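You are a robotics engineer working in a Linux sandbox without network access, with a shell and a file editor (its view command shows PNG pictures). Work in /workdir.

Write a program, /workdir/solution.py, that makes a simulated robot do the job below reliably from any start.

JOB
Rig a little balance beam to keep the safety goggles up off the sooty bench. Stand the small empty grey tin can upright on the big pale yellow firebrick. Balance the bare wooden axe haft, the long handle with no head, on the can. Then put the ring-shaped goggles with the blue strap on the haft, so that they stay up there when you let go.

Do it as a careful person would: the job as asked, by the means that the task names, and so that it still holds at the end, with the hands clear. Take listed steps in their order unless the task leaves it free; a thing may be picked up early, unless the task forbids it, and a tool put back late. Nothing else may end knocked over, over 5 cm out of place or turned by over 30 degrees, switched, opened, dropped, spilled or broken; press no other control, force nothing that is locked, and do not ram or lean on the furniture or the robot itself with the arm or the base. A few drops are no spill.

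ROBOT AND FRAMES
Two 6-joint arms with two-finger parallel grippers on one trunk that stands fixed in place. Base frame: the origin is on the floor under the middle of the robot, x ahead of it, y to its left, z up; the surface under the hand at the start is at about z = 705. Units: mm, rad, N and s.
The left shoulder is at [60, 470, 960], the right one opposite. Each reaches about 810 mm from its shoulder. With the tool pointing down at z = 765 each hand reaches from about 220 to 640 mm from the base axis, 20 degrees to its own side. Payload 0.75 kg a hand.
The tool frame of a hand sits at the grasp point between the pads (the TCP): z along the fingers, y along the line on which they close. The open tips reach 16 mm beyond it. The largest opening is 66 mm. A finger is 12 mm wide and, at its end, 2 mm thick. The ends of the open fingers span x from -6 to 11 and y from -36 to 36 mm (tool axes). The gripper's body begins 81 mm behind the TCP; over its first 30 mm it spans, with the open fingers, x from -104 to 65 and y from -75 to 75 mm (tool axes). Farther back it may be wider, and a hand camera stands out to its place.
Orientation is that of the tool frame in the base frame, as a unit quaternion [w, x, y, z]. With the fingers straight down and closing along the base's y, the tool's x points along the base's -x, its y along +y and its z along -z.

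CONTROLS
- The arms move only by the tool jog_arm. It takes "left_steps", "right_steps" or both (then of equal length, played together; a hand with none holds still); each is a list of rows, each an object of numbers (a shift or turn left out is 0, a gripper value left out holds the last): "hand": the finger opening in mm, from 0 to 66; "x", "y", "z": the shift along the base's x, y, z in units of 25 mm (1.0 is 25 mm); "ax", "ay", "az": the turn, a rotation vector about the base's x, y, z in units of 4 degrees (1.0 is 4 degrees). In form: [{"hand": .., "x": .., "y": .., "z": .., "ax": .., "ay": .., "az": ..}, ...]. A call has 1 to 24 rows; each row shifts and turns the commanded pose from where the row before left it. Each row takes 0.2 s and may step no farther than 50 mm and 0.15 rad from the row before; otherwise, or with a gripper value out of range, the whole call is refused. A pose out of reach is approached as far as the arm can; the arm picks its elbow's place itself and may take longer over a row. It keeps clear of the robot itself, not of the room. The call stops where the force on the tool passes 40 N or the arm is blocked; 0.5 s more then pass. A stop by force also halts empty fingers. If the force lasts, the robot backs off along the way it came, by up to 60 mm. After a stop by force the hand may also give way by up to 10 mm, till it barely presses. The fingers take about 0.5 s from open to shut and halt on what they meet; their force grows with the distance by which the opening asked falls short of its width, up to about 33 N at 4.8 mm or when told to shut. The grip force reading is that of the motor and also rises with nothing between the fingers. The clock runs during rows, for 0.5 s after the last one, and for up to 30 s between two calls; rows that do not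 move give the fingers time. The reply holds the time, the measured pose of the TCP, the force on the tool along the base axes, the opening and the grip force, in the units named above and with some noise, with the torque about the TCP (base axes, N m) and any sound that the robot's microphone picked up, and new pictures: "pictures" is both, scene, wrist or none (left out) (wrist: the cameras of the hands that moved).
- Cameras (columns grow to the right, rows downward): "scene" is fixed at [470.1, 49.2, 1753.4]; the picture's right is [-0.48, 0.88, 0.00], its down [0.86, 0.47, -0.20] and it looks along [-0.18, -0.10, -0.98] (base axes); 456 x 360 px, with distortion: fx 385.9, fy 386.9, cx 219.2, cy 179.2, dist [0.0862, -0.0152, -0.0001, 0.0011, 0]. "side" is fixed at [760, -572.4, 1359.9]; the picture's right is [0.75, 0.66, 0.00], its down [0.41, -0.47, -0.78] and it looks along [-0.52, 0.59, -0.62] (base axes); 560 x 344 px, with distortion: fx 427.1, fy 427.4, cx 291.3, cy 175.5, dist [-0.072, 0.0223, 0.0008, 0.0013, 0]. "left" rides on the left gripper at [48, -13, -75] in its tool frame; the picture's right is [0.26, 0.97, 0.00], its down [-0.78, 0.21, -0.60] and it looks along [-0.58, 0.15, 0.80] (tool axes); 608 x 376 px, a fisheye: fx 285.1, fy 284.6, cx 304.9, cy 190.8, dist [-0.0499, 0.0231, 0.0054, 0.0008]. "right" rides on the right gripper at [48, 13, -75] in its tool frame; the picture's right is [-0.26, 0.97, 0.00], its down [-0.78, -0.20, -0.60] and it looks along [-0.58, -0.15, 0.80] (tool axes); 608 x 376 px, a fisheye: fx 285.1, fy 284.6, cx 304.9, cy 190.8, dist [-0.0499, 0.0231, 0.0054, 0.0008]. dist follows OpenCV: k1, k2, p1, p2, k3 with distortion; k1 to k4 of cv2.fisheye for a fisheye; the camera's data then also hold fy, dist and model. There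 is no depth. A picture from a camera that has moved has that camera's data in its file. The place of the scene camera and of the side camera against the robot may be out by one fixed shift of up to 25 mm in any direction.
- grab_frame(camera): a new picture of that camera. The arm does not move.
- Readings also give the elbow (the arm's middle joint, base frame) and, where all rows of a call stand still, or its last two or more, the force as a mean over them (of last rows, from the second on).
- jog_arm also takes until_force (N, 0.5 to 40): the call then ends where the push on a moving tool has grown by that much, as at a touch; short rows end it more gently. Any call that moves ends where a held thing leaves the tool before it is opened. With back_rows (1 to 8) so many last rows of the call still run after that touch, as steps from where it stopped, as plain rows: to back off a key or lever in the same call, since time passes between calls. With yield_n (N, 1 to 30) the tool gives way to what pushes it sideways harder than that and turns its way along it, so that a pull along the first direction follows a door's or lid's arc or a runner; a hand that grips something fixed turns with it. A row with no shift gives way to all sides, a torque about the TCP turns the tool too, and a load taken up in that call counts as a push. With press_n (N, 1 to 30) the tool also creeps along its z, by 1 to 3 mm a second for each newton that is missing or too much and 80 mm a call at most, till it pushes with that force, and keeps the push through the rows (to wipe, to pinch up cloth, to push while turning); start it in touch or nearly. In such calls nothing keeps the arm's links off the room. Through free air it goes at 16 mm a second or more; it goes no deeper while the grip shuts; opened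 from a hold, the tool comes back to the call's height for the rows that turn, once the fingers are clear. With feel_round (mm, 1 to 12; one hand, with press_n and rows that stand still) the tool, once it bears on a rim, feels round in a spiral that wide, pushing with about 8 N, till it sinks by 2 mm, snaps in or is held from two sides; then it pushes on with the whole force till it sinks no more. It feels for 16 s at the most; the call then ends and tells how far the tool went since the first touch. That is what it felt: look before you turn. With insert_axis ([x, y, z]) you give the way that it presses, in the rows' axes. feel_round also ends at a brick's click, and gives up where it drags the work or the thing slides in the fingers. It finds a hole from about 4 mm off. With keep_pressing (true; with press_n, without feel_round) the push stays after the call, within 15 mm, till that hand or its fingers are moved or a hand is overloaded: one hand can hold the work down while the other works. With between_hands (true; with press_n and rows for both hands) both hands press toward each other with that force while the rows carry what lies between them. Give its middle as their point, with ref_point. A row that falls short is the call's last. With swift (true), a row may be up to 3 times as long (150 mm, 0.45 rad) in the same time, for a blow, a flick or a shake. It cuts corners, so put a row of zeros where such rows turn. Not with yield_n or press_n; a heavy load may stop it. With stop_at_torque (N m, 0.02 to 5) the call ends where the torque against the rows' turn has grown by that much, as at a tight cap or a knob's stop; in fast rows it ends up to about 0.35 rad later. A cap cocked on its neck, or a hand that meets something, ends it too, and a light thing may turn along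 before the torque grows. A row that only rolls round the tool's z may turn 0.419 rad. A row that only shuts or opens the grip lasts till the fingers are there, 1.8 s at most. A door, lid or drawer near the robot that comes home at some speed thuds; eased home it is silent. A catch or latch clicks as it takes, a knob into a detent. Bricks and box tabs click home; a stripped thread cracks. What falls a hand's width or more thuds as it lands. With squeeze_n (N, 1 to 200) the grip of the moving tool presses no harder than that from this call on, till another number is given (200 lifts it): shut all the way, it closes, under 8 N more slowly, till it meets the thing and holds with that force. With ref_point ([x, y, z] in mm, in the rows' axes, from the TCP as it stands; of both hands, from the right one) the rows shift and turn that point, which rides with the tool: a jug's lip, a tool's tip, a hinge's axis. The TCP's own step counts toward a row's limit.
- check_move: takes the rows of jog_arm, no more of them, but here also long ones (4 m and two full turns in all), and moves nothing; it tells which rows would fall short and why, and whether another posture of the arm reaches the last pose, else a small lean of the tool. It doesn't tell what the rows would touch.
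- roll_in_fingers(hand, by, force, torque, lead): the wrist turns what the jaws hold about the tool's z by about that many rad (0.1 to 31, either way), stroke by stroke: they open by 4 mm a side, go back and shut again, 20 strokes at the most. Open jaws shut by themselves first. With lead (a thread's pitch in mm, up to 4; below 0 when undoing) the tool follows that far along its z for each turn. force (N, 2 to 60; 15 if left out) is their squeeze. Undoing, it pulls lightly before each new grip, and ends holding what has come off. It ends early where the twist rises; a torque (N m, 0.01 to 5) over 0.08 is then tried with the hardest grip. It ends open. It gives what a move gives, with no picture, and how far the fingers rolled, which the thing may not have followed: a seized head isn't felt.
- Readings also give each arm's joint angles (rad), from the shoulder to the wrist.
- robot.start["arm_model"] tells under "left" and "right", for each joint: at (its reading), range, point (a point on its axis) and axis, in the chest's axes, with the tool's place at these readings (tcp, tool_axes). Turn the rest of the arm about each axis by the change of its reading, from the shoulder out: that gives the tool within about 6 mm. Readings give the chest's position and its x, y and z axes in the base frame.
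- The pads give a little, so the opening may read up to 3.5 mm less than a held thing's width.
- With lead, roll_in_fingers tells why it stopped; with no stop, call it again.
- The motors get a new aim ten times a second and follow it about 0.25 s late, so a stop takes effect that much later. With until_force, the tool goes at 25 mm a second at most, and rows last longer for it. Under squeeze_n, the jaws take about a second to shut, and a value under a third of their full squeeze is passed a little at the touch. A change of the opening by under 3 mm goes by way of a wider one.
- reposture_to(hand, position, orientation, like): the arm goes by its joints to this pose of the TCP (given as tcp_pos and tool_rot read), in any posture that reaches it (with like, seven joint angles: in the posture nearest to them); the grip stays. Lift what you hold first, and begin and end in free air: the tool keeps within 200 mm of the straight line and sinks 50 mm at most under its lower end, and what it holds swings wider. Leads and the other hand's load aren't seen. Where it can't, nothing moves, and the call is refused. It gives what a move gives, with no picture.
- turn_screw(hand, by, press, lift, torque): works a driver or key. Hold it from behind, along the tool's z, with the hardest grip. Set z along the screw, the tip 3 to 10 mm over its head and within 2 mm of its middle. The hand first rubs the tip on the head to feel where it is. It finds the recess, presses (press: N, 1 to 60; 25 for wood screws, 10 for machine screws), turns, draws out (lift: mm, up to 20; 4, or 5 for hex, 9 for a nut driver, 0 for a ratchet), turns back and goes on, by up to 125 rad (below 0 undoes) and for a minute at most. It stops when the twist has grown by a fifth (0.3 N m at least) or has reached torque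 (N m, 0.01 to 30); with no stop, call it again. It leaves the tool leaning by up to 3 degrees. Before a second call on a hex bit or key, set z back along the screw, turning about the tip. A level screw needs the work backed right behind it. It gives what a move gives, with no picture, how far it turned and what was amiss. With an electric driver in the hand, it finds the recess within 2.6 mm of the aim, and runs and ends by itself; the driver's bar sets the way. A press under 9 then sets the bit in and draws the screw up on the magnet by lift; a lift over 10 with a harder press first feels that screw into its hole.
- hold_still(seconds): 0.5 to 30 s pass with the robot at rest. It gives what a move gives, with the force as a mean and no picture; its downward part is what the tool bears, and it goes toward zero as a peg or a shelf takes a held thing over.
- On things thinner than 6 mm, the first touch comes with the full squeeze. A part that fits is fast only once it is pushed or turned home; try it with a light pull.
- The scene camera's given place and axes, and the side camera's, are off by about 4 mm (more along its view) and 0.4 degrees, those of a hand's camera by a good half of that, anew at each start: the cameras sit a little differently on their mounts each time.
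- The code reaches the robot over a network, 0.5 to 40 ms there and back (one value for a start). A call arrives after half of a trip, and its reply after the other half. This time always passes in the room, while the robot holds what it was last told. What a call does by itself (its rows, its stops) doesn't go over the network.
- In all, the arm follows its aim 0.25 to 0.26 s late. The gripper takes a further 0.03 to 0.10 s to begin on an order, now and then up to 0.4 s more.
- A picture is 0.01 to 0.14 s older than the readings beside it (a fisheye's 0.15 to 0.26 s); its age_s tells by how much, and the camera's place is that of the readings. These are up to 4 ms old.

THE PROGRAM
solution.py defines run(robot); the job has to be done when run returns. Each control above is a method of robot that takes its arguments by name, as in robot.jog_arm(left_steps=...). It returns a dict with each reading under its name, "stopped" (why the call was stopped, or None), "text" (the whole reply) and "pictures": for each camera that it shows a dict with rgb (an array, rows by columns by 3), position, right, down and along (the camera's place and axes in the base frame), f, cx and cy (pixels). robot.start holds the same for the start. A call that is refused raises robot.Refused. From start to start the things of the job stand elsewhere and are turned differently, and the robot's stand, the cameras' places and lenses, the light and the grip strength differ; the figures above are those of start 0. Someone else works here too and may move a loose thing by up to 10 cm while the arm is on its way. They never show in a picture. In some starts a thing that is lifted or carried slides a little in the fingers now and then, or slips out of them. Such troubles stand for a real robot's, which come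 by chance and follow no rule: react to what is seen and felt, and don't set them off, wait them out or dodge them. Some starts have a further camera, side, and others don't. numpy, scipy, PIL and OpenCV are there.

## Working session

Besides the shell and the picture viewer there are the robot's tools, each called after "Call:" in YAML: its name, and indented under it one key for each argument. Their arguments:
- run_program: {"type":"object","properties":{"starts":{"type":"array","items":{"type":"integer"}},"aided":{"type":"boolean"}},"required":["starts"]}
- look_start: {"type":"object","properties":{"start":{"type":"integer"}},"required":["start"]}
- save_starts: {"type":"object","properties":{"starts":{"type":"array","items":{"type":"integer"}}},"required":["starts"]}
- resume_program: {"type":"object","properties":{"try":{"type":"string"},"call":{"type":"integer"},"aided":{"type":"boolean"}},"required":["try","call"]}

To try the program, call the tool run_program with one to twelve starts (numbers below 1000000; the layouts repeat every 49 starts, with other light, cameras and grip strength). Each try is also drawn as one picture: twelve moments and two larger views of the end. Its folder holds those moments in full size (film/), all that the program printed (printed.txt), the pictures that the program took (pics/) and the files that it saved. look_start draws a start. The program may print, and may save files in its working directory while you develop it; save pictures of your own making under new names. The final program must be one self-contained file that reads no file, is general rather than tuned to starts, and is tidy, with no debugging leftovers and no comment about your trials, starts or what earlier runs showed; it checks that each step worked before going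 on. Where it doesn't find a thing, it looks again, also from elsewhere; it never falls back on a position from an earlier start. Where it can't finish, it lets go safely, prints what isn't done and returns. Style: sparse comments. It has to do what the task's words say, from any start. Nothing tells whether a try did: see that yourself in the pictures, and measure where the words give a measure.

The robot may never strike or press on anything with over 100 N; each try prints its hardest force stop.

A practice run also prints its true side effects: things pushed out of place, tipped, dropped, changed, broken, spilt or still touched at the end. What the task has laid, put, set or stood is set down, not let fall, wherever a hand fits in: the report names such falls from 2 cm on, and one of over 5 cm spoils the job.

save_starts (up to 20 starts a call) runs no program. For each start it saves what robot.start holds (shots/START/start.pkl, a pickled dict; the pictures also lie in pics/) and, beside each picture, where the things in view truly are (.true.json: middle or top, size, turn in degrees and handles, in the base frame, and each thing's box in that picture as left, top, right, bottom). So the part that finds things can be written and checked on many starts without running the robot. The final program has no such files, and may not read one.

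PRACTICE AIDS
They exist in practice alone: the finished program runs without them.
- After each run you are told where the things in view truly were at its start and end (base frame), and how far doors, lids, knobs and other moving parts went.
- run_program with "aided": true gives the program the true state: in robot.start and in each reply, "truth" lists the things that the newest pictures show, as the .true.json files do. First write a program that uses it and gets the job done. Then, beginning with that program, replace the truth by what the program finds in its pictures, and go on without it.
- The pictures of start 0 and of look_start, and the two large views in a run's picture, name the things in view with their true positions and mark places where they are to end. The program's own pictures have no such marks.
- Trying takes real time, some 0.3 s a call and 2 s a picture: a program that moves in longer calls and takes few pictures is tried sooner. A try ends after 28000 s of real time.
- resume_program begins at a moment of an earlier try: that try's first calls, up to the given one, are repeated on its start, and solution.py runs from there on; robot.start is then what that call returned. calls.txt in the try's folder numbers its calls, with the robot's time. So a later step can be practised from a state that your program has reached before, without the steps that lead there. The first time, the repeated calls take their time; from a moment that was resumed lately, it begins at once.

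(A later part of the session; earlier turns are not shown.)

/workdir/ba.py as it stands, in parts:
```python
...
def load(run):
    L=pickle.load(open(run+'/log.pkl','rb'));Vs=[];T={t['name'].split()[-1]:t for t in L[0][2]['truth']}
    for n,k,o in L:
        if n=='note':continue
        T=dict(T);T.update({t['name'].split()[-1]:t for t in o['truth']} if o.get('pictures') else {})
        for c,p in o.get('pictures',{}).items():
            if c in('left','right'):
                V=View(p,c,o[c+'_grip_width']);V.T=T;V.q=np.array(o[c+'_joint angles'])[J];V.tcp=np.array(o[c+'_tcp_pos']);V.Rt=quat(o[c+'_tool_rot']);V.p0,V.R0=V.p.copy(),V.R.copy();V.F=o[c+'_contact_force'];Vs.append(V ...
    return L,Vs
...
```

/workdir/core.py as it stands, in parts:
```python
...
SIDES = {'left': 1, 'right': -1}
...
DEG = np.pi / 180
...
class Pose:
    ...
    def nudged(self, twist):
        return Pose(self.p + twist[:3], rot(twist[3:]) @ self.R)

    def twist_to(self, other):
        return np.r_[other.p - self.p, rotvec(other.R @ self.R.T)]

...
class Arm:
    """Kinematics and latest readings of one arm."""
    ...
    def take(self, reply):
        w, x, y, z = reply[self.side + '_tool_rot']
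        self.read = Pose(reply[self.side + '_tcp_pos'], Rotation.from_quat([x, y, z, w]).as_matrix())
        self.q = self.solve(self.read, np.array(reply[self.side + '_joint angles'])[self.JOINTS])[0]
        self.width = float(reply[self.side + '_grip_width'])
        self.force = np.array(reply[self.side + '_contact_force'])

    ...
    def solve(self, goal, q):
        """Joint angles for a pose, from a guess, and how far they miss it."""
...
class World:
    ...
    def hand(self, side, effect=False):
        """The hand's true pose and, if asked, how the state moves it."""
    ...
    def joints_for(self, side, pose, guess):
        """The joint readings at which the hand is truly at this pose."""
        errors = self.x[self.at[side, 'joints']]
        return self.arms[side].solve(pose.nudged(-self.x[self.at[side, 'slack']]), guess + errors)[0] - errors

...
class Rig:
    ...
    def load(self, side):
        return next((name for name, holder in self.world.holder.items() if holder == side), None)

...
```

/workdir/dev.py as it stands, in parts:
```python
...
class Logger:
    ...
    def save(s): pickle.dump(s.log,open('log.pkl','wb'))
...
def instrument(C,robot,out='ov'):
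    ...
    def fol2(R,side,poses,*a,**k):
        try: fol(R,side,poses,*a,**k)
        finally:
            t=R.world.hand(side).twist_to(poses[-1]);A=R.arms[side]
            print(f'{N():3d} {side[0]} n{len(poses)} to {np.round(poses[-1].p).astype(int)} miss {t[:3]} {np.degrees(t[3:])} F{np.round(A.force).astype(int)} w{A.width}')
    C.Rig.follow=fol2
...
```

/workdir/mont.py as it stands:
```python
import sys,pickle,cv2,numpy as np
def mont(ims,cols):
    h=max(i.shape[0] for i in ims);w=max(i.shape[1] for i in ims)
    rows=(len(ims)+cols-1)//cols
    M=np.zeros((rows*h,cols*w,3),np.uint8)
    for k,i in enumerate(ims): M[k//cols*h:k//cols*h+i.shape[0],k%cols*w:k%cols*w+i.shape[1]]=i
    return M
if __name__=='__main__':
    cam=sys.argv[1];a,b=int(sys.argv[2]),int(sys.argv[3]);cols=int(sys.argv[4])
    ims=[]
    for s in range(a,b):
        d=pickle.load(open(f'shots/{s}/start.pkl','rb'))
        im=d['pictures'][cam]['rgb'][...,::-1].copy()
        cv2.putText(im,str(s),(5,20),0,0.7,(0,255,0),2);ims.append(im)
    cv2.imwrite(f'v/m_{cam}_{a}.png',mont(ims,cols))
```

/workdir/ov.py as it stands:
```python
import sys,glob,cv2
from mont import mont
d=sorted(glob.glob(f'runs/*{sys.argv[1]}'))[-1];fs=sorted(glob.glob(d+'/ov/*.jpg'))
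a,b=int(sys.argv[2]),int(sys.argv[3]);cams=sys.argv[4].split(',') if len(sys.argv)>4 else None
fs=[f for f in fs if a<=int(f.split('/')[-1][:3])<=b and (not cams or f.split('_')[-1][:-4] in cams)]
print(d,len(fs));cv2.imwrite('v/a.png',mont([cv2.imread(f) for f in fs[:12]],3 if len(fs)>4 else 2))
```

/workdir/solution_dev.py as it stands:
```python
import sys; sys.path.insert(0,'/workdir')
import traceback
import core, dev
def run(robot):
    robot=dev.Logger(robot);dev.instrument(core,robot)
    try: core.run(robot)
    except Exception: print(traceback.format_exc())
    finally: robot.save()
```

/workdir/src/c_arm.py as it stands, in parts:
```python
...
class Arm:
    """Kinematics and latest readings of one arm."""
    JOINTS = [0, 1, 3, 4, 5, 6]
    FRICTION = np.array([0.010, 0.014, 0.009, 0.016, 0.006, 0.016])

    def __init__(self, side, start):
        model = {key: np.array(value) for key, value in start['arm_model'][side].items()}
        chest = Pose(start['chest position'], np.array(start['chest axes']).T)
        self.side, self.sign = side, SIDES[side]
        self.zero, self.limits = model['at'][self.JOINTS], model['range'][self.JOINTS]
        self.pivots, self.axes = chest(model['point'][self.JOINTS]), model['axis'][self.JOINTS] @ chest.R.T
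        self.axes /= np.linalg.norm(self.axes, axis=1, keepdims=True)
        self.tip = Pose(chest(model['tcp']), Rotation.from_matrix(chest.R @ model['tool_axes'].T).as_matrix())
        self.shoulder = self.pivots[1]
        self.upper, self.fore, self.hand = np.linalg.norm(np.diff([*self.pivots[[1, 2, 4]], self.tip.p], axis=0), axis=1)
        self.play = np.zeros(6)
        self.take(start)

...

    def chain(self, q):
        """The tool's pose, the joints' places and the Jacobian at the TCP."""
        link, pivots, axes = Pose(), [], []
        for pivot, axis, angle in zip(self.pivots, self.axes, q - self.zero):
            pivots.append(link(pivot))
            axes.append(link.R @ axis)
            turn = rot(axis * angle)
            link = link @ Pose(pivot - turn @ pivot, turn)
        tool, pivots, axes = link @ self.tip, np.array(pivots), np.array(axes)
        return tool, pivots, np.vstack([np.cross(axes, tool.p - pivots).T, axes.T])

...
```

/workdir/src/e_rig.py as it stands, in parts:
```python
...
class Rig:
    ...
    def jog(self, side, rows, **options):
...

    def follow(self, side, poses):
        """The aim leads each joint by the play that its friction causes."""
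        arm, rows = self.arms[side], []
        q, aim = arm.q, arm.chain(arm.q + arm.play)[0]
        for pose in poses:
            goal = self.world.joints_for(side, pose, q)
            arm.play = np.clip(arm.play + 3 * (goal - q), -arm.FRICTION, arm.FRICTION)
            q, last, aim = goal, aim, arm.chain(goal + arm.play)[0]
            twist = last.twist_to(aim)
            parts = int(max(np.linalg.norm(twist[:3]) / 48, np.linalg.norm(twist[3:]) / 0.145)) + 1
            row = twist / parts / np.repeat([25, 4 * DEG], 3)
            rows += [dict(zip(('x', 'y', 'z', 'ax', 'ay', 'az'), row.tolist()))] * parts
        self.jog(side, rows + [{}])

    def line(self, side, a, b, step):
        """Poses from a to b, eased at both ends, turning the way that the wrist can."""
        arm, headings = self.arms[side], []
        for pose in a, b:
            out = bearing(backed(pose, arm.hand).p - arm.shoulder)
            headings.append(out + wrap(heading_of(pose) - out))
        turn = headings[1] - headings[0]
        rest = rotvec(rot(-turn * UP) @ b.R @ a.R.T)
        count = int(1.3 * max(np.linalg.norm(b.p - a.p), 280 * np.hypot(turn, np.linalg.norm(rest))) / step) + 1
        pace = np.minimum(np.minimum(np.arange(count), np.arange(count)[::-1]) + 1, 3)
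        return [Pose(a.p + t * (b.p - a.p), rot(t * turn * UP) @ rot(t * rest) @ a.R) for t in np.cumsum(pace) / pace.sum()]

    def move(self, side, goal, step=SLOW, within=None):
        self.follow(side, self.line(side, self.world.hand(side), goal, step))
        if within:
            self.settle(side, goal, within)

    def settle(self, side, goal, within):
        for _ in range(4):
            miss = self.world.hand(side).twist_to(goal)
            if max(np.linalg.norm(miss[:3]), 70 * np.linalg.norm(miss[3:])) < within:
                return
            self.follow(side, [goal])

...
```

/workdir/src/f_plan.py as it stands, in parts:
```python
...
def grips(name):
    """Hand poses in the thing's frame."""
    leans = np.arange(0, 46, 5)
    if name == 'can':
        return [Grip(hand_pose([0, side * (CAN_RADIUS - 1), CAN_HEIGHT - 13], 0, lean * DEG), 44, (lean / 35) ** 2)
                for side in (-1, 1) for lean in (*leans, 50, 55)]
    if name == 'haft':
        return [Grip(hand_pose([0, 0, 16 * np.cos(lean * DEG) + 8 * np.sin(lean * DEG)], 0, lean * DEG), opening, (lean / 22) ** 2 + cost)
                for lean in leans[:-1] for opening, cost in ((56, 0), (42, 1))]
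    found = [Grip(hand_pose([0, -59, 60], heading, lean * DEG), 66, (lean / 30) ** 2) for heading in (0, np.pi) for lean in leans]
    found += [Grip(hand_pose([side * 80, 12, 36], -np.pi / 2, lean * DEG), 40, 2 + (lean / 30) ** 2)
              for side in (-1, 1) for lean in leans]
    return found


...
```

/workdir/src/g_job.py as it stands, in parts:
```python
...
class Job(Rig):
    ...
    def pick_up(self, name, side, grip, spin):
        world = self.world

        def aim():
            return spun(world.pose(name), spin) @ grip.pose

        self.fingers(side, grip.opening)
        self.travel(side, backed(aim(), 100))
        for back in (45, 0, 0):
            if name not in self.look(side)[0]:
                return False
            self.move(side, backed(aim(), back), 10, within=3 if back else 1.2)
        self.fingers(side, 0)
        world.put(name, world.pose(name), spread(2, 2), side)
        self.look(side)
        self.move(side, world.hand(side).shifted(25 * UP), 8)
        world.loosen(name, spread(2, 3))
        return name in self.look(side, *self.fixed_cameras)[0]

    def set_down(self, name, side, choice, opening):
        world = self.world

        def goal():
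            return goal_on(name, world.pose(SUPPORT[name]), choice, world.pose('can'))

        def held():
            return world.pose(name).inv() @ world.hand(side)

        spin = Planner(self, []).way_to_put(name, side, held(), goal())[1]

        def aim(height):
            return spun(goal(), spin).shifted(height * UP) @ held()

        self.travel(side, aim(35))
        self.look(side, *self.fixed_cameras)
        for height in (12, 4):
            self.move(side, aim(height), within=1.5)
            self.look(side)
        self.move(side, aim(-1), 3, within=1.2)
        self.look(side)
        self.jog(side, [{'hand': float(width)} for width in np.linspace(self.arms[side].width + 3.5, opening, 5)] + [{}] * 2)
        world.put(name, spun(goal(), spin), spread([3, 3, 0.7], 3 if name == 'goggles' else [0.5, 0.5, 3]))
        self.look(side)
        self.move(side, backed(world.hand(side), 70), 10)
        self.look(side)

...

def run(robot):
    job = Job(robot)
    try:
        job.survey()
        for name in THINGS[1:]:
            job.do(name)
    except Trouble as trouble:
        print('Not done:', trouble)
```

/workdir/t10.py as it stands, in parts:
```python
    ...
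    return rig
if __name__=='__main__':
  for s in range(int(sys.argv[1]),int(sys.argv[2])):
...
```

View /workdir/v/a.png

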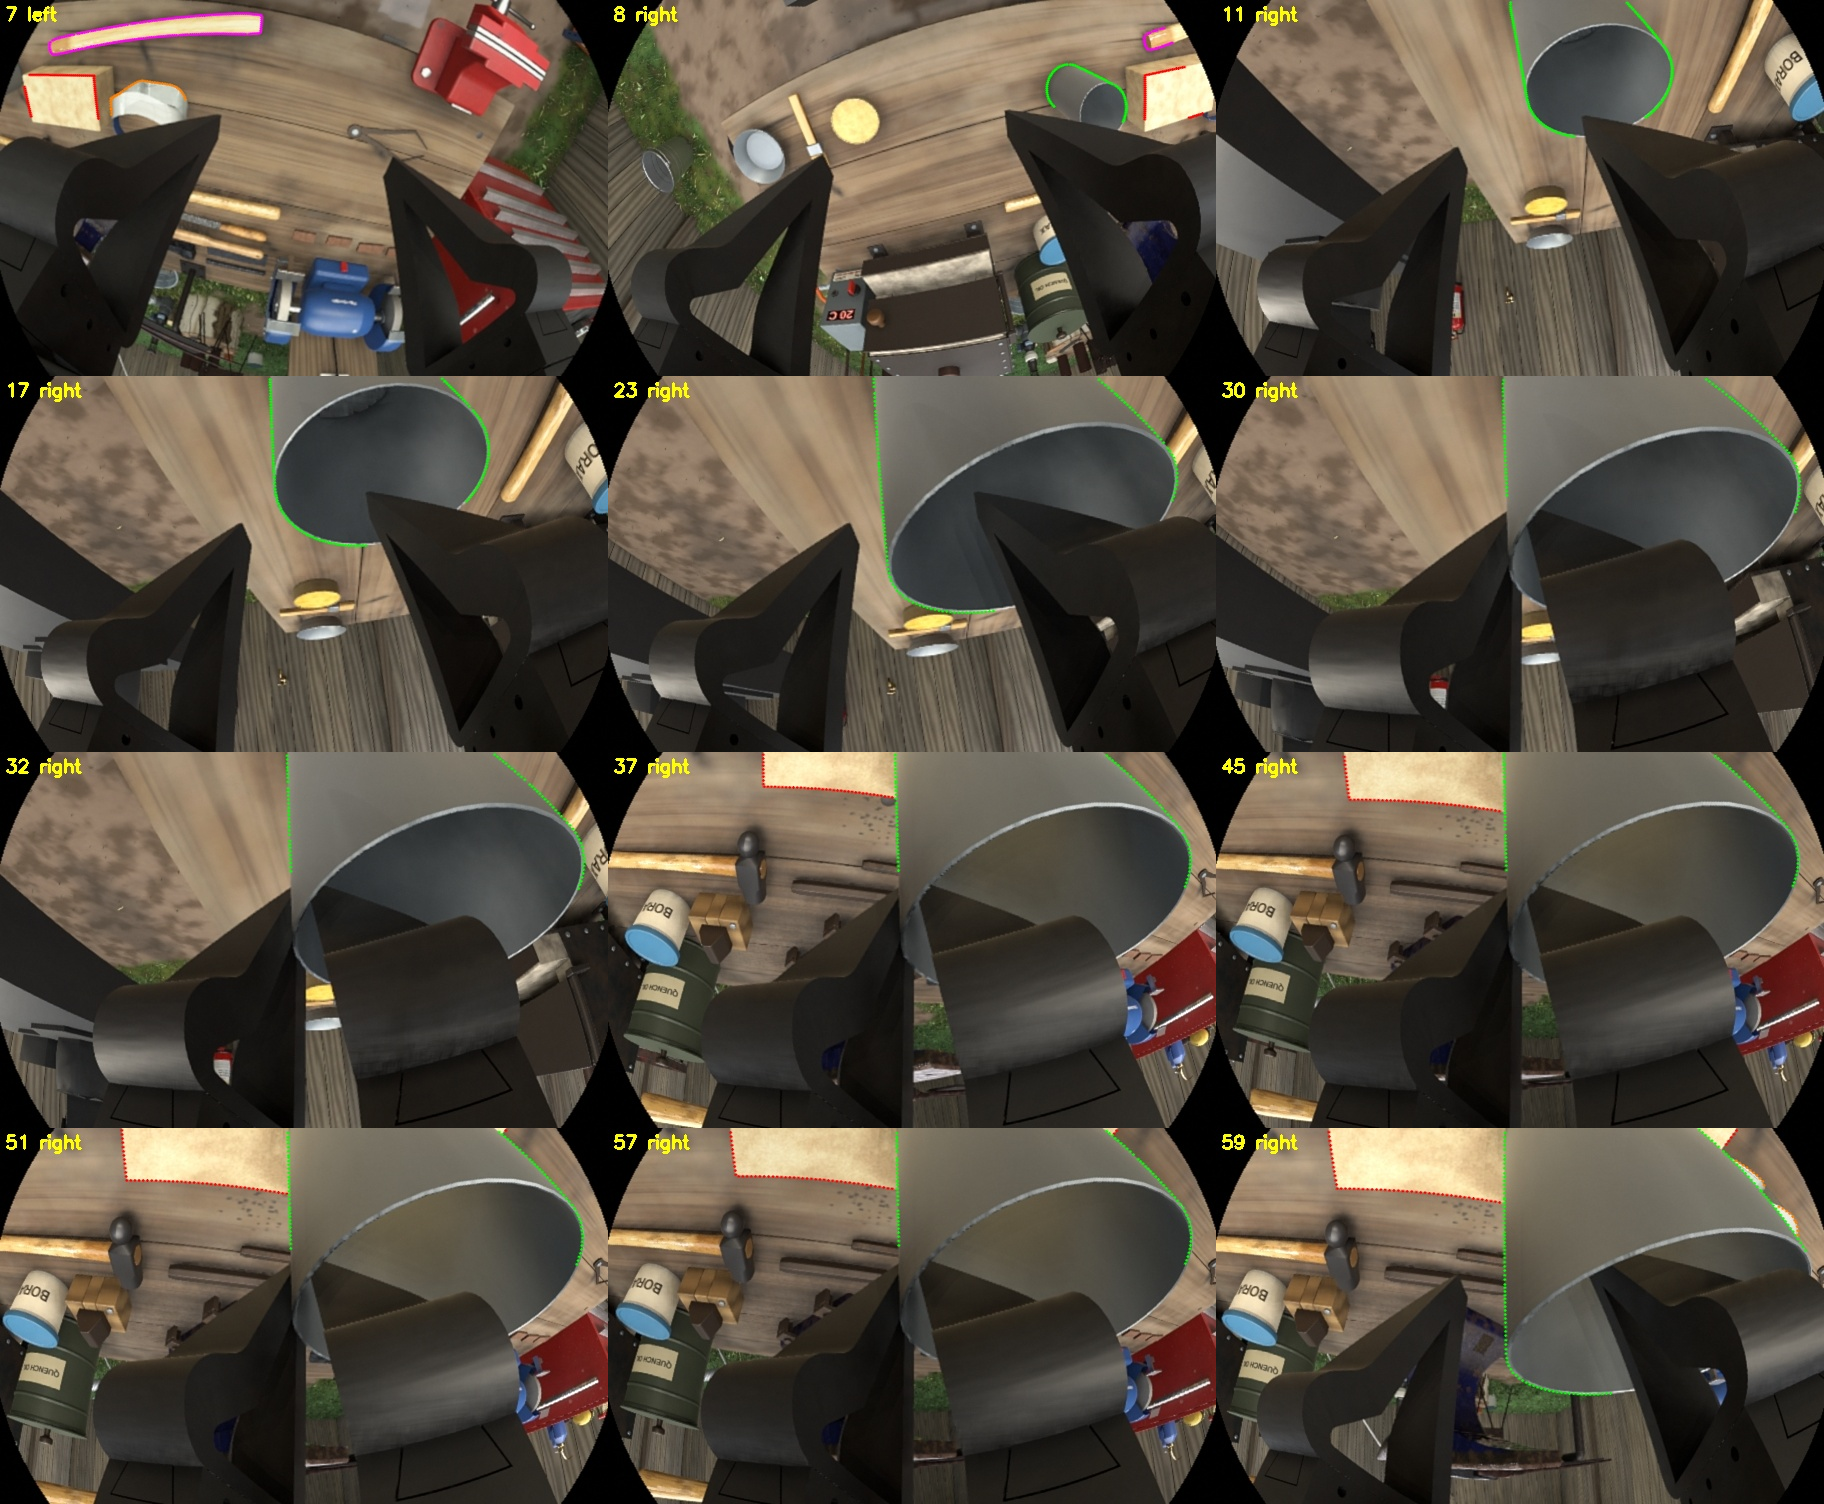

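```bash
cd /workdir; cat > t11.py <<'E'
import sys,pickle,glob
from core import *
np.set_printoptions(suppress=True,precision=0,linewidth=200,formatter={'float':lambda v:'%5.0f'%v})
def series(path):
    log=[e for e in pickle.load(open(path,'rb')) if e[0]!='note'];st=log[0][2]
    out={}
    for side in SIDES:
        A=Arm(side,st);cmd=Pose(A.read.p,np.diag([-1.,1,-1]));qc=A.solve(cmd,A.q)[0];S=[]
        for i,(n,k,o) in enumerate(log):
            if n=='jog_arm' and side+'_steps' in k:
                path_=[]
                for r in k[side+'_steps']:
                    cmd=cmd.nudged(np.array([r.get(a,0) for a in('x','y','z','ax','ay','az')])*np.repeat([25,4*DEG],3));qc=A.solve(cmd,qc)[0];path_.append(qc)
                A.take(o)
                if o['stopped']: break
                S.append((i,np.array(path_),A.q.copy()))
        out[side]=S
    return out
if __name__=='__main__':
  for side,S in series(sorted(glob.glob(f'runs/*{sys.argv[1]}'))[-1]+'/log.pkl').items():
    print(side)
    for (i0,c0,m0),(i,c,m) in zip(S,S[1:]): print('%3d'%i,'dcmd',1000*(c[-1]-c0[-1]),'dmeas',1000*(m-m0),'m-c',1000*(m-c[-1]))
E
python t11.py start13
```

```text
left
 65 dcmd [    0     0     0     0     0     0] dmeas [   -4    -2    -1     2    -3    -4] m-c [  -14     5   -27     9    30   -15]
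 66 dcmd [  776   718   217   341 -1083  -929] dmeas [  782   689   257   332 -1079  -917] m-c [   -8   -24    13     1    34    -3]
 68 dcmd [   16   152   -42    63  -121   -70] dmeas [   16   149   -39    59  -122   -68] m-c [   -8   -28    16    -3    32    -1]
 70 dcmd [   21   145   -50   109   -88   -97] dmeas [   22   140   -44    86   -90   -83] m-c [   -7   -32    23   -26    30    13]
 71 dcmd [   -1     5    -5    21     4   -12] dmeas [   -5     2    -3    23     7   -22] m-c [  -11   -35    25   -24    33     3]
 72 dcmd [    6     2    -2   -11    -9    45] dmeas [   -1     0    -2    -9     3    32] m-c [  -19   -37    25   -22    45   -10]
 73 dcmd [    6     3    -0    19    -9   -58] dmeas [    1     0     1    18    -5   -61] m-c [  -24   -39    26   -23    49   -13]
right
  9 dcmd [    0     0     0     0     0     0] dmeas [   -7    -4    -5     7     1    -8] m-c [   -7    17   -20    10    22   -10]
 10 dcmd [  889   930  -439  -284  -159  2392] dmeas [  897   903  -416  -307  -164  2397] m-c [    1    -9     2   -13    17    -5]
 12 dcmd [  -65    11   154   -52  -187     6] dmeas [  -60    10   139   -41  -177     4] m-c [    6   -11   -12    -2    27    -8]
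 13 dcmd [   36     1    -6    53     6     3] dmeas [   32     3    -1    46     4     7] m-c [    3    -9    -6    -9    25    -4]
 14 dcmd [  -36    -9    -2   -56    -7   -17] dmeas [  -29     0    -1   -49     1   -15] m-c [   10    -0    -5    -1    33    -1]
 15 dcmd [   32   -11     4    55    -4    24] dmeas [   28    -1     0    44    -8    27] m-c [    6    10    -9   -12    29     2]
 16 dcmd [  -36    -8     1   -51    17   -50] dmeas [  -33    -1     2   -42     7   -51] m-c [   10    17    -8    -3    19     2]
 18 dcmd [  -12    53   100   -10  -156    70] dmeas [  -12    23   100   -16  -149    67] m-c [   10   -13    -9    -9    27    -1]
 19 dcmd [   -1    11   -13    29    20   -60] dmeas [   -3    11     1    27    11   -54] m-c [    7   -14     5   -11    17     4]
 20 dcmd [   10    -1   -12   -43   -17    60] dmeas [    3    -0   -13   -33   -10    46] m-c [    0   -13     4    -1    24   -10]
 21 dcmd [   -3     0    26    46    19   -51] dmeas [    0     1    11    36    14   -33] m-c [    3   -12   -11   -10    19     8]
 22 dcmd [   -4    -3    -8   -57   -20    47] dmeas [    1     1    -0   -47   -13    36] m-c [    8    -8    -3    -0    26    -3]
 24 dcmd [    7   -25    10    56     9   -47] dmeas [    2    -1     3    48     4   -43] m-c [    3    16    -9    -9    21     2]
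 25 dcmd [   -3   -10     0   -58    -8    61] dmeas [   -1    -0     1   -52    -4    59] m-c [    5    26    -8    -3    25    -0]
 26 dcmd [   -2    -4    -5    61     9   -64] dmeas [    0    -4     1    53     3   -56] m-c [    8    26    -3   -11    19     8]
 27 dcmd [   -3    -0    -7   -59    -4    56] dmeas [   -6    -1    -1   -52    -0    46] m-c [    5    25     3    -5    22    -2]
 28 dcmd [   17     1    -5    60    -1   -55] dmeas [   16     1    -7    55     1   -47] m-c [    4    25     1   -10    24     6]
 29 dcmd [    0     0     0     0     0     0] dmeas [   -0    -1    -3     4    -1    -7] m-c [    4    24    -2    -6    23    -1]
 31 dcmd [    0   -48   -21     8    68   -22] dmeas [    1   -42   -10     2    57   -17] m-c [    5    30     9   -12    11     4]
 35 dcmd [  124    74  -363   -93   -32  -938] dmeas [  121    33  -360   -91   -27  -937] m-c [    1   -11    12   -10    16     5]
 36 dcmd [  -42   299  -543   289   -30 -1089] dmeas [  -44   317  -565   306   -24 -1104] m-c [   -1     6   -11     8    22   -10]
 40 dcmd [   61   -51   150  -120  -158   109] dmeas [   55   -20   158  -115  -173   104] m-c [   -7    37    -3    13     7   -15]
 41 dcmd [  -35    -6   -40    66    36   -64] dmeas [  -31    -2   -22    63    28   -61] m-c [   -3    42    15    10    -0   -12]
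 42 dcmd [   36    -6    18   -64   -17    59] dmeas [   34    -3    -0   -64    -5    59] m-c [   -5    45    -3    11    12   -12]
 43 dcmd [  -38    -4     8    67    -2   -62] dmeas [  -34    -3     7    60    -5   -62] m-c [   -1    45    -4     4     8   -12]
 44 dcmd [   36     0    -6   -60    13    61] dmeas [   31    -3     2   -49     3    55] m-c [   -7    42     5    14    -2   -18]
 46 dcmd [  -33    34    15    49   -30   -53] dmeas [  -28     1    11    44   -20   -46] m-c [   -1     9     1     9     8   -11]
 47 dcmd [   34    11   -26   -61     7    54] dmeas [   29    -0   -13   -53     4    49] m-c [   -6    -3    13    16     5   -17]
 48 dcmd [  -35     8    27    58    -7   -56] dmeas [  -26     2    17    45    -5   -45] m-c [    2    -8     3     3     7    -5]
 49 dcmd [   32     8   -29   -51     8    51] dmeas [   26    11   -17   -48     7    49] m-c [   -4    -6    15     6     6    -6]
 50 dcmd [  -34   -17    26    62    -9   -62] dmeas [  -24    -4    15    61   -14   -59] m-c [    7     8     3     5     1    -4]
 52 dcmd [   30     6     9   -64   -12    60] dmeas [   16    -0     5   -55    -1    51] m-c [   -6     2    -1    15    12   -12]
 53 dcmd [  -27     6     5    55   -12   -54] dmeas [  -19    -2     3    51   -15   -54] m-c [    1    -6    -3    10     8   -12]
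 54 dcmd [   32     8     1   -60    14    62] dmeas [   21    -1     7   -66    -2    59] m-c [   -9   -15     3     5    -8   -14]
 55 dcmd [  -29     4   -19    70     8   -60] dmeas [  -21     1   -10    69    14   -54] m-c [   -0   -18    12     4    -1    -8]
 56 dcmd [   31     3    18   -64   -20    58] dmeas [   20     4     0   -56    -7    45] m-c [  -11   -18    -6    12    12   -21]
 58 dcmd [    0     0     0     0     0     0] dmeas [    7     9    13    -5   -12     9] m-c [   -4    -9     7     7     0   -12]
 60 dcmd [   25  -191    87     1    92     9] dmeas [   23  -142    74     5    94     4] m-c [   -6    40    -6    12     2   -17]
 62 dcmd [ -984 -1089   846   273   566  -490] dmeas [ -983 -1104   833   267   583  -479] m-c [   -5    25   -19     6    20    -6]
```

```bash
cd /workdir; python - <<'E'
s=open('src/c_arm.py').read()
s=s.replace("    FRICTION = np.array([0.010, 0.014, 0.009, 0.016, 0.006, 0.016])\n","")
s=s.replace("        self.play = np.zeros(6)\n","        self.lead, self.play = np.zeros(6), np.array([7, 18, 8, 8, 6, 8]) / 1000\n")
s=s.replace('''    def chain(self, q):''','''    def learn_play(self, moved, lead):
        """Friction lets each joint trail its aim by some play, which shows in short moves."""
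        way = np.where(np.abs(moved) > 0.003, np.sign(moved), np.sign(lead) * (np.abs(lead) > self.play))
        self.play = np.where(way, np.clip((self.play + way * lead) / 2, 0.002, 0.035), self.play)
        self.lead = np.where(way, way * self.play, lead)

    def chain(self, q):''')
open('src/c_arm.py','w').write(s)
s=open('src/e_rig.py').read()
a=s.index('    def follow');b=s.index('    def line')
s=s[:a]+'''    def follow(self, side, poses):
        arm, rows = self.arms[side], []
        q = start = arm.q
        aim = arm.chain(q + arm.lead)[0]
        for pose in poses:
            goal = self.world.joints_for(side, pose, q)
            arm.lead = np.clip(arm.lead + 12 * (goal - q), -arm.play, arm.play)
            q, last, aim = goal, aim, arm.chain(goal + arm.lead)[0]
            twist = last.twist_to(aim)
            parts = int(max(np.linalg.norm(twist[:3]) / 48, np.linalg.norm(twist[3:]) / 0.145)) + 1
            row = twist / parts / np.repeat([25, 4 * DEG], 3)
            rows += [dict(zip(('x', 'y', 'z', 'ax', 'ay', 'az'), row.tolist()))] * parts
        self.jog(side, rows + [{}])
        if np.abs(q - start).max() < 0.12:
            arm.learn_play(arm.q - start, q + arm.lead - arm.q)

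'''+s[b:]
s=s.replace('''    def settle(self, side, goal, within):
        for _ in range(4):
            miss = self.world.hand(side).twist_to(goal)
''','''    def settle(self, side, goal, within):
        for _ in range(5):
            miss = self.world.hand(side).twist_to(goal)
''')
open('src/e_rig.py','w').write(s)
s=open('src/f_plan.py').read()
s=s.replace("[0, 0, 16 * np.cos(lean * DEG) + 8 * np.sin(lean * DEG)]","[0, 0, 3.5 + 16 * np.cos(lean * DEG) + 8 * np.sin(lean * DEG)]")
open('src/f_plan.py','w').write(s)
s=open('src/g_job.py').read()
s=s.replace("within=3 if back else 1.2","within=1.5").replace("self.move(side, aim(-1), 3, within=1.2)","self.move(side, aim(-0.5), 3, within=2)")
open('src/g_job.py','w').write(s)
s=open('dev.py').read()
s=s.replace("w{A.width}')","w{A.width} play{np.round(1000*A.play).astype(int)}')")
open('dev.py','w').write(s)
s=open('solution_dev.py').read()
s=s.replace("def run(robot):\n","def run(robot):\n    sys.stdout=open('out.txt','w')\n").replace("    finally: robot.save()","    finally:\n        robot.save();sys.stdout.close();sys.stdout=sys.__stdout__;print(''.join(l for l in open('out.txt') if l.startswith(('Not','Done','Trace','Trouble')))[-400:])")
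open('solution_dev.py','w').write(s)
E
cp solution_dev.py solution.py; sh build.sh
```

```text
(no output)
```

Call:
run_program:
  starts: [13]
  aided: true

```text
start 13: the program ran to its end; ended at 169 s after 130 calls; force stops 0; side effects: none; picture: runs/009_start13/film.png
truly, at the start (base frame, mm): tin water can middle [433.0, -245.0, 765.0], turned 83.0 degrees; yellow firebrick middle [463.0, 8.0, 737.0], turned 92.0 degrees; hickory axe haft middle [329.0, 176.0, 716.0], turned 99.0 degrees; safety goggles middle [498.0, 226.0, 742.0], turned -91.0 degrees; ball-pein hammer middle [650.0, -267.0, 717.0], turned 90.0 degrees; centre punch middle [635.0, 50.0, 711.0], turned 0.0 degrees
truly, at the end (base frame, mm): tin water can middle [462.0, 35.0, 829.0], turned -157.0 degrees; yellow firebrick middle [463.0, 8.0, 737.0], turned 92.0 degrees; hickory axe haft middle [465.0, 35.0, 899.0], turned 129.0 degrees; safety goggles middle [461.0, 42.0, 937.0], turned -142.0 degrees; vice jaw middle [202.0, 740.0, 775.0], slid to 0.0 (shut 0.0, open 80.0); beeswax tin middle [380.0, -620.0, 716.0], turned -90.0 degrees; outside callipers middle [428.0, 668.0, 709.0], turned 90.0 degrees; calliper leg middle [450.0, 636.0, 707.0], turned to 0.0 degrees (shut 0.0, open 60.0)
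truly, parts that move: vice jaw slides from 0 (shut) to 80 (open) mm: 0 at the start, 0 to 0 on the way, 0 at the end; calliper leg turns from 0 (shut) to 60 (open) degrees: 0 at the start, 0 to 0 on the way, 0 at the end
```

View /workdir/runs/009_start13/film.png

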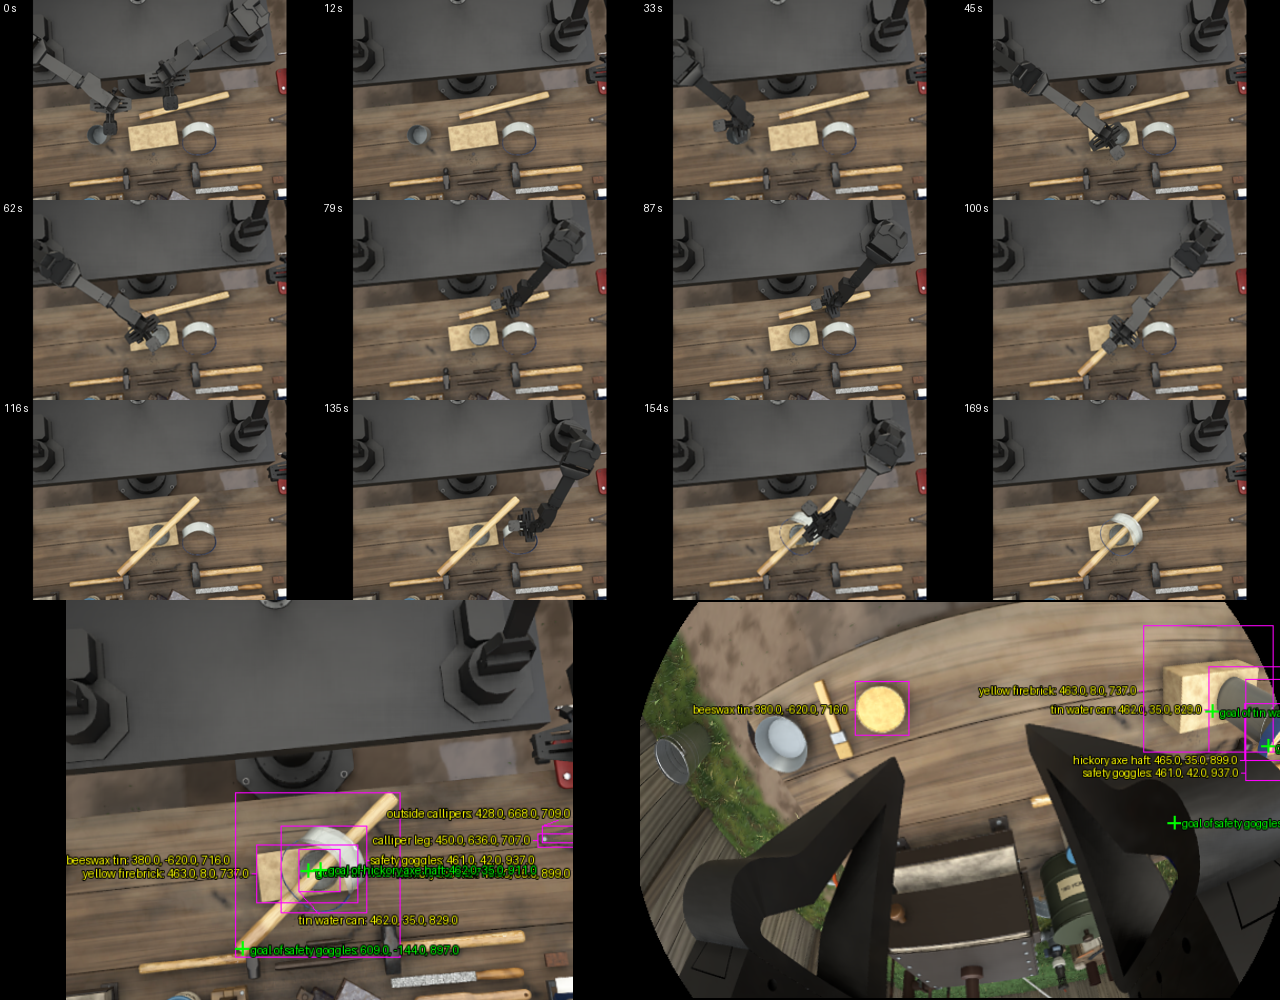

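```bash
cd /workdir; cut -c1-170 runs/009_start13/out.txt | sed -n '45,200p'
```

```text
 36 r n1 to [487  -3 882] miss [1.4 0.3 0.8] [ 0.4 -0.1 -0.2] F[-13 -18  -3] w3.8 play[ 3 22  3  5  2  3]
 37 r n1 to [487  -3 882] miss [-0.4  0.3 -0.3] [-0.2 -0.3  0.2] F[-5 -5 -2] w3.8 play[ 2 22  2  2  3  4]
 38   right b51:1.00 c76:0.64 h0:0.00 g0:0.00   b[ 1 -1  0] c*[ 0 -1  1]t1/1 h[ 1 -1  0]t0/5 g[ 2 -2  0]t0/1
 39 r n2 to [487  -3 877] miss [-1.6 -0.5 -2.8] [-0.2  0.3  0.1] F[1 0 5] w3.8 play[ 2 22  5  2  3  4]
 40 r n1 to [487  -3 877] miss [-1.2 -0.7 -1.5] [-0.3  0.7 -0. ] F[ 0 -3  6] w3.8 play[2 2 2 2 2 2]
 41 r n1 to [487  -3 877] miss [ 0.7  0.4 -1.6] [-0.1 -0.3 -0.2] F[-15 -17   1] w3.8 play[2 4 3 2 2 2]
 42   right b52:1.00 c76:0.62 h0:0.00 g0:0.00   b[ 1 -1  0] c*[ 0 -1  1]t0/0 h[ 1 -1  0]t0/5 g[ 2 -2  0]t0/1
 44   right b53:1.00 c121:0.62 h0:0.00 g0:0.00   b[-1 -1  0] c[ 1 -2  0]t1/0 h[ 0 -1  0]t0/5 g[ 0 -1  0]t0/1
 45 r n10 to [461 -17 939] miss [ 0.4  1.2 22.6] [ 1.7 -1.4  0.1] F[13 15 -3] w44.1 play[2 4 3 2 2 2]
 46   right b74:0.99 c151:0.70 h0:0.00 g57:0.96   b[-1 -1 -1] c[ 0 -1  1]t1/0 h[ 0 -1  0]t0/5 g[ 1 -2  0]t0/1
 47 r n19 to [ 300 -480 1080] miss [ -2.   -2.4 -21.5] [-0.9  1.   0.2] F[ 2  1 -8] w44.1 play[2 4 3 2 2 2]
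 48   scene b130:1.00 c59:0.93 h177:0.98 g206:0.75   b[-1 -1 -1] c[ 0 -2  1]t0/0 h[ 0 -1  0]t0/5 g[ 1 -2  0]t0/1
 49   side  b103:0.99 c79:0.95 h142:0.94 g154:0.91   b[ 0 -1 -1] c[ 0 -2  1]t0/0 h[ 0 -1  0]t0/5 g[ 1 -2  0]t0/1
 49 == do haft
 49 == plan haft
       2.2252947962927703 left lean 15 at [ 0.  0. 21.] op 56 3.141592653589793
 49 == pick_up haft left 3.141592653589793
 49 == fingers left 56
       width 55.9
 51 l n15 to [325 201 823] miss [ 8.4 -2.4  7.1] [-0.3 -0.9 -0.2] F[-8  8  4] w55.9 play[ 7 18  8  8  6  8]
 52   left  b84:0.89 c48:0.95 h114:1.00 g117:0.86   b[ 1 -2 -1] c[ 2 -3  1]t0/0 h[ 2 -2  0]t0/5 g[ 3 -3  0]t0/1
 53 l n7 to [329 186 770] miss [ 1.4  0.6 -0.1] [0.2 0.1 0. ] F[-8  8  6] w55.9 play[ 7 18  8  8  6  8]
 54 l n1 to [329 186 770] miss [-2.9 -2.9  0.1] [-0.1  0.3 -0.3] F[-9  6  4] w55.9 play[ 3 18  9  5  8  8]
 55 l n1 to [329 186 770] miss [ 0.9  0.8 -0.4] [-0.2 -0.6 -0.2] F[-10   9   3] w55.9 play[ 2 18  6  8  2  2]
 56   left  b86:0.86 c31:0.98 h111:0.99 g83:0.86   b[ 1 -3 -1] c[ 2 -3  1]t0/0 h[ 3 -2  0]t1/5 g[ 3 -3  0]t0/1
 57 l n6 to [332 174 726] miss [ 1.7 -1.6 -0. ] [ 0.  -0.4  0.2] F[-8  6  7] w55.9 play[ 2 18  6  8  2  2]
 58 l n1 to [332 174 726] miss [-0.7 -1.4  0.7] [-0.5  0.3  0.3] F[-7  8  7] w55.9 play[ 2 18  5  2  2  2]
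 59 l n1 to [332 174 726] miss [-0.4  0.   0.5] [-0.1  0.2  0.1] F[ 3 -2 -2] w55.9 play[ 2 18  5  7  2  6]
 60   left  b85:0.93 c10:1.00 h118:0.86 g55:0.80   b[ 1 -3 -1] c[ 2 -3  1]t0/0 h[ 3 -2  0]t1/5 g[ 4 -4  0]t0/1
 61 l n1 to [332 174 726] miss [-0.5  0.1  0.1] [ 0.2 -0.1  0.1] F[-5  2 -7] w55.9 play[ 2 18  5  2  2  2]
 61 == fingers left 0
       width 28.5
 63   left  b60:0.95 c9:1.00 h81:0.87 g59:0.82   b[ 1 -3 -1] c[ 2 -3  1]t0/0 h*[ 3 -2  0]t1/5 g[ 4 -4  0]t0/1
 64 l n5 to [334 174 752] miss [0.3 0.  1.4] [-0.2 -0.3  0.3] F[  8  -9 -14] w28.5 play[ 2 21  8  2  2  3]
 65   left  b61:0.91 c19:0.98 h89:0.87 g93:0.77   b[ 1 -3 -1] c[ 3 -3  1]t1/0 h*[ 3 -2  0]t1/5 g[ 4 -4  0]t0/1
 66   scene b129:1.00 c59:0.92 h78:0.96 g208:0.73   b[ 2 -3 -1] c[ 2 -3  1]t0/0 h*[ 3 -2  0]t1/5 g[ 4 -4  0]t0/1
 67   side  b103:0.99 c81:0.96 h81:0.89 g152:0.91   b[ 2 -3 -1] c[ 2 -3  1]t1/0 h*[ 3 -2  0]t1/5 g[ 4 -4  0]t0/1
 67 == set_down haft left 2.2252947962927703 56
 69 l n27 to [464  32 946] miss [-4.2  3.2 13.9] [-1.3 -0.3 -0.2] F[-20  23  -8] w28.5 play[ 2 21  8  2  2  3]
 70   left  b70:0.97 c96:0.98 h72:0.90 g44:0.89   b[ 2 -3 -1] c[ 3 -4  1]t0/0 h*[ 2 -1  1]t1/5 g[ 4 -4  0]t0/1
 71   scene b35:1.00 c0:0.00 h58:0.93 g173:0.72   b[ 2 -3 -1] c[ 3 -4  1]t0/0 h*[ 2 -2  1]t1/5 g[ 4 -4  0]t0/1
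 72   side  b86:0.99 c43:0.87 h113:0.87 g106:0.87   b[ 2 -3 -1] c[ 3 -4  1]t0/0 h*[ 2 -1  1]t1/5 g[ 4 -4  0]t0/1
 73 l n3 to [465  31 923] miss [ 1.4 -0.   2.3] [-0.7 -0.   0.1] F[ 24 -24   0] w28.5 play[ 4 23  9  6  5  5]
 74 l n1 to [465  31 923] miss [-0.6 -0.6 -0.5] [0.4 0.1 0. ] F[ 23 -24   0] w28.5 play[ 3 20  3  3  2  3]
 75   left  b73:0.98 c92:0.98 h73:0.87 g44:0.98   b[ 2 -3 -1] c[ 3 -3  1]t0/0 h*[ 1 -1  2]t0/5 g[ 4 -3  0]t0/1
 76 l n2 to [465  31 915] miss [ 0.6  0.2 -4.4] [ 0.2  0.1 -0.2] F[ 2 -4  4] w28.5 play[ 3 23  4  3  4  2]
 77 l n1 to [465  31 915] miss [-0.8 -1.6  0.6] [-0.4  0.2 -0.1] F[ 3 -4  4] w28.5 play[ 3 24  2  2  3  3]
 78 l n1 to [465  31 915] miss [ 1.8 -0.2  3.4] [-0.4 -0.4  0. ] F[-15  16  -4] w28.5 play[ 3 22  3  2  2  4]
 79 l n1 to [465  31 915] miss [-0.6  1.3 -0.3] [ 0.3 -0.1 -0. ] F[ 14 -16  -4] w28.5 play[ 3 24  2  2  3  4]
 80 l n1 to [465  31 915] miss [-0.8  1.1 -0.8] [0.1 0.3 0.2] F[ 14 -13  -5] w28.5 play[ 3 25  5  2  2  4]
 81 l n1 to [465  31 915] miss [ 1.4 -1.2 -1. ] [-0.4 -0.4  0. ] F[ 4 -4 -6] w28.5 play[ 3 25  7  2  2  4]
 82   left  b77:0.99 c89:1.00 h77:0.80 g47:0.96   b[ 2 -3 -1] c[ 3 -3  1]t0/0 h*[ 2 -2  1]t1/5 g[ 4 -3  0]t0/1
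 83 l n3 to [465  31 910] miss [-0.8  0.1  0.6] [ 0.8  0.2 -0.1] F[ 5 -6  7] w28.5 play[2 2 2 2 2 2]
 84   left  b75:1.00 c91:0.99 h72:0.85 g42:0.98   b[ 2 -4 -1] c[ 3 -4  1]t0/0 h*[ 2 -1  1]t1/4 g[ 4 -3  0]t0/1
 86   left  b73:1.00 c106:0.96 h117:0.88 g42:0.95   b[ 2 -3  0] c[ 3 -4  1]t0/0 h[ 1 -1  2]t1/5 g[ 4 -3  0]t0/1
 87 l n10 to [455  47 977] miss [ 0.   1.  24.6] [-2.  -1.7  0.2] F[-2  1 -9] w55.9 play[2 2 2 2 2 2]
 88   left  b92:0.96 c151:0.95 h114:0.93 g63:1.00   b[ 2 -4  0] c[ 3 -4  1]t0/0 h[ 1 -1  2]t1/5 g[ 4 -3  0]t0/1
 89 l n18 to [ 300  480 1080] miss [ -2.2   0.1 -24.3] [-0.4  1.6  0.2] F[ 2 -2 -9] w55.9 play[2 2 2 2 2 2]
 90   scene b96:1.00 c39:0.97 h208:0.86 g208:0.74   b[ 2 -3  0] c[ 3 -3  1]t0/0 h[ 1 -2  2]t1/5 g[ 4 -3  0]t0/1
 91   side  b86:0.99 c60:0.89 h201:0.95 g153:0.92   b[ 2 -3  0] c[ 3 -3  1]t0/0 h[ 1 -1  2]t1/5 g[ 4 -3  0]t0/1
 91 == do goggles
 91 == plan goggles
       1.5707963267948966 left lean 20 at [  0. -59.  60.] op 66 0
 91 == pick_up goggles left 0
 91 == fingers left 66
       width 66.1
 93 l n17 to [444 259 858] miss [ 4.7 -0.6 -0.9] [ 1.  -0.9 -0.2] F[-8  3  2] w66.1 play[2 2 2 2 2 2]
 94   left  b128:0.96 c132:0.92 h129:0.55 g162:0.89   b[ 3 -4  0] c[ 3 -4  1]t0/0 h[ 2 -2  2]t1/5 g[ 5 -3  0]t0/1
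 95 l n8 to [444 240 807] miss [ 0.6 -1.   1. ] [ 0.  -0.3  0.1] F[-11   6   3] w66.1 play[2 2 2 2 2 2]
 96 l n1 to [444 240 807] miss [0.1 0.  0.6] [-0.4  0.1  0.1] F[-9  4  2] w66.1 play[2 2 2 2 2 2]
 97   left  b135:0.96 c136:0.99 h6:0.00 g182:0.87   b[ 3 -4  0] c[ 3 -3  1]t0/0 h[ 2 -2  2]t1/5 g[ 5 -3  0]t0/1
 98 l n6 to [444 225 764] miss [-0.2 -0.7 -1. ] [0.2 0.1 0.1] F[-11   6   4] w66.1 play[3 4 4 2 2 2]
 99   left  b135:0.90 c102:0.99 h0:0.00 g181:0.84   b[ 3 -4  0] c[ 3 -4  1]t0/0 h[ 2 -2  2]t1/5 g[ 5 -3  0]t0/1
100 l n1 to [444 225 764] miss [-0.1  0.5 -0.1] [0.2 0.1 0.2] F[-13   6   4] w66.1 play[3 4 4 5 3 6]
100 == fingers left 0
       width 43.0
102   left  b113:0.95 c104:0.95 h0:0.00 g143:0.89   b[ 3 -4  0] c[ 3 -4  1]t0/0 h[ 2 -2  2]t1/5 g*[ 6 -3 -1]t0/1
103 l n5 to [445 224 790] miss [ 4.1 -1.6 13.2] [-0.6 -1.3  0.1] F[  1   0 -10] w43.0 play[ 3 19  4  6  4  8]
104   left  b71:0.91 c110:0.97 h0:0.00 g145:0.85   b[ 3 -4  0] c[ 3 -4  1]t0/0 h[ 2 -2  2]t1/5 g*[ 5 -2  0]t1/1
105   scene b98:1.00 c39:0.97 h208:0.86 g94:0.50   b[ 3 -3  0] c[ 3 -4  1]t0/0 h[ 2 -2  2]t1/5 g*[ 5 -2  0]t1/1
106   side  b86:0.99 c59:0.90 h201:0.94 g125:0.93   b[ 3 -3  0] c[ 3 -4  1]t0/0 h[ 2 -2  2]t1/5 g*[ 5 -3  0]t1/1
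106 == set_down goggles left 1.5707963267948966 66
108 l n36 to [424  86 988] miss [-7.6  3.4  4.9] [ 0.4 -1.   0.4] F[ 25 -19   4] w43.0 play[ 3 19  4  6  4  8]
109   left  b8:0.94 c0:0.00 h119:0.54 g149:0.79   b[ 3 -4  0] c[ 3 -4  1]t0/0 h[ 2 -2  2]t1/5 g*[ 4 -3  1]t8/8
110   scene b53:1.00 c21:0.97 h116:0.81 g111:0.26 MISSING ['goggles']  b[ 3 -4  0] c[ 3 -4  1]t0/0 h[ 2 -2  2]t1/5 g*[ 4 -3  1]t8/8
111   side  b78:1.00 c44:0.95 h133:0.90 g202:0.88   b[ 3 -4  0] c[ 3 -4  1]t0/0 h[ 2 -2  2]t1/5 g*[ 4 -3  1]t8/8
112 l n5 to [424  86 965] miss [-0.3 -1.3 -1.4] [-0.2  0.1  0.1] F[ 22 -16   3] w43.0 play[ 3 19  4  6  4  8]
113 l n1 to [424  86 965] miss [1.4 0.2 1.3] [ 0.2 -0.4 -0.3] F[10 -8  5] w43.0 play[ 3 19  2  3  2  2]
114 l n1 to [424  86 965] miss [ 0.6 -0.6  1.8] [-0.1 -0.1  0. ] F[-11   8  -4] w43.0 play[ 3 20  6  3  4  2]
115 l n1 to [424  86 965] miss [ 1.6 -0.3  0.4] [-0.1 -0.   0.3] F[-17  14  -6] w43.0 play[ 3 21  9  3  4  4]
116 l n1 to [424  86 965] miss [-0.4  0.4 -2.3] [ 0.3 -0.1 -0.1] F[-19  14  -6] w43.0 play[ 3 22  6  2  2  3]
117 l n1 to [424  86 965] miss [-0.8 -0.3 -0.7] [0.1 0.2 0. ] F[-1  1  2] w43.0 play[ 3 23  6  2  2  2]
118   left  b8:1.00 c0:0.00 h124:0.54 g146:0.80   b[ 3 -4  0] c[ 3 -4  1]t0/0 h[ 2 -2  2]t1/5 g*[ 4 -3  0]t8/8
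119 l n2 to [424  86 957] miss [ 0.9 -0.1 -1.1] [ 0.  -0.2  0.2] F[ 4 -2  5] w43.0 play[ 3 23  7  3  5  2]
120   left  b8:0.95 c0:0.00 h126:0.55 g149:0.82   b[ 3 -4  0] c[ 3 -4  1]t0/0 h[ 2 -2  2]t1/5 g*[ 4 -3  0]t8/8
121 l n3 to [424  86 952] miss [-0.3 -0.7  0. ] [ 0.4 -0.4 -0.6] F[ 15 -11  12] w43.0 play[ 2 25  3  2  2  3]
122   left  b9:0.91 c0:0.00 h127:0.53 g143:0.87   b[ 3 -4  0] c[ 3 -4  1]t0/0 h[ 2 -3  2]t1/3 g*[ 5 -3  1]t8/8
124   left  b10:0.90 c0:0.00 h129:0.23 g161:0.86 MISSING ['haft']  b[ 3 -4  0] c[ 3 -3  1]t0/0 h[ 1 -3  2]t1/5 g[ 4 -3  1]t8/8
125 l n10 to [ 439  108 1018] miss [ 0.5  1.3 -2.7] [-0.2  0.5  0.3] F[-21  15 -10] w65.9 play[ 2 25  3  2  2  3]
126   left  b18:0.94 c47:0.97 h186:0.84 g152:0.88   b[ 3 -4  0] c[ 4 -2  1]t0/0 h[ 1 -3  2]t1/5 g[ 3 -4  1]t8/8
128 l n26 to [ 300  480 1080] miss [ -0.5  -0.2 -15.7] [-1.8 -0.2  0.5] F[ 6 -1 -1] w65.9 play[ 2 25  3  2  2  3]
129   scene b59:1.00 c31:1.00 h175:0.90 g187:0.57   b[ 3 -4  0] c[ 4 -2  1]t0/0 h[ 2 -3  2]t1/5 g[ 4 -3  1]t8/8
130   side  b78:1.00 c47:0.97 h152:0.91 g238:0.87   b[ 3 -4  0] c[ 4 -3  1]t0/0 h[ 2 -2  2]t1/5 g[ 4 -3  0]t8/8
```

```bash
cd /workdir; python ov.py start13 82 130 left; python - <<'E'
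import cv2
a=cv2.imread('v/a.png');cv2.imwrite('v/a.png',cv2.resize(a,None,fx=.8,fy=.8,interpolation=cv2.INTER_AREA))
E
```

```text
runs/009_start13 15
```

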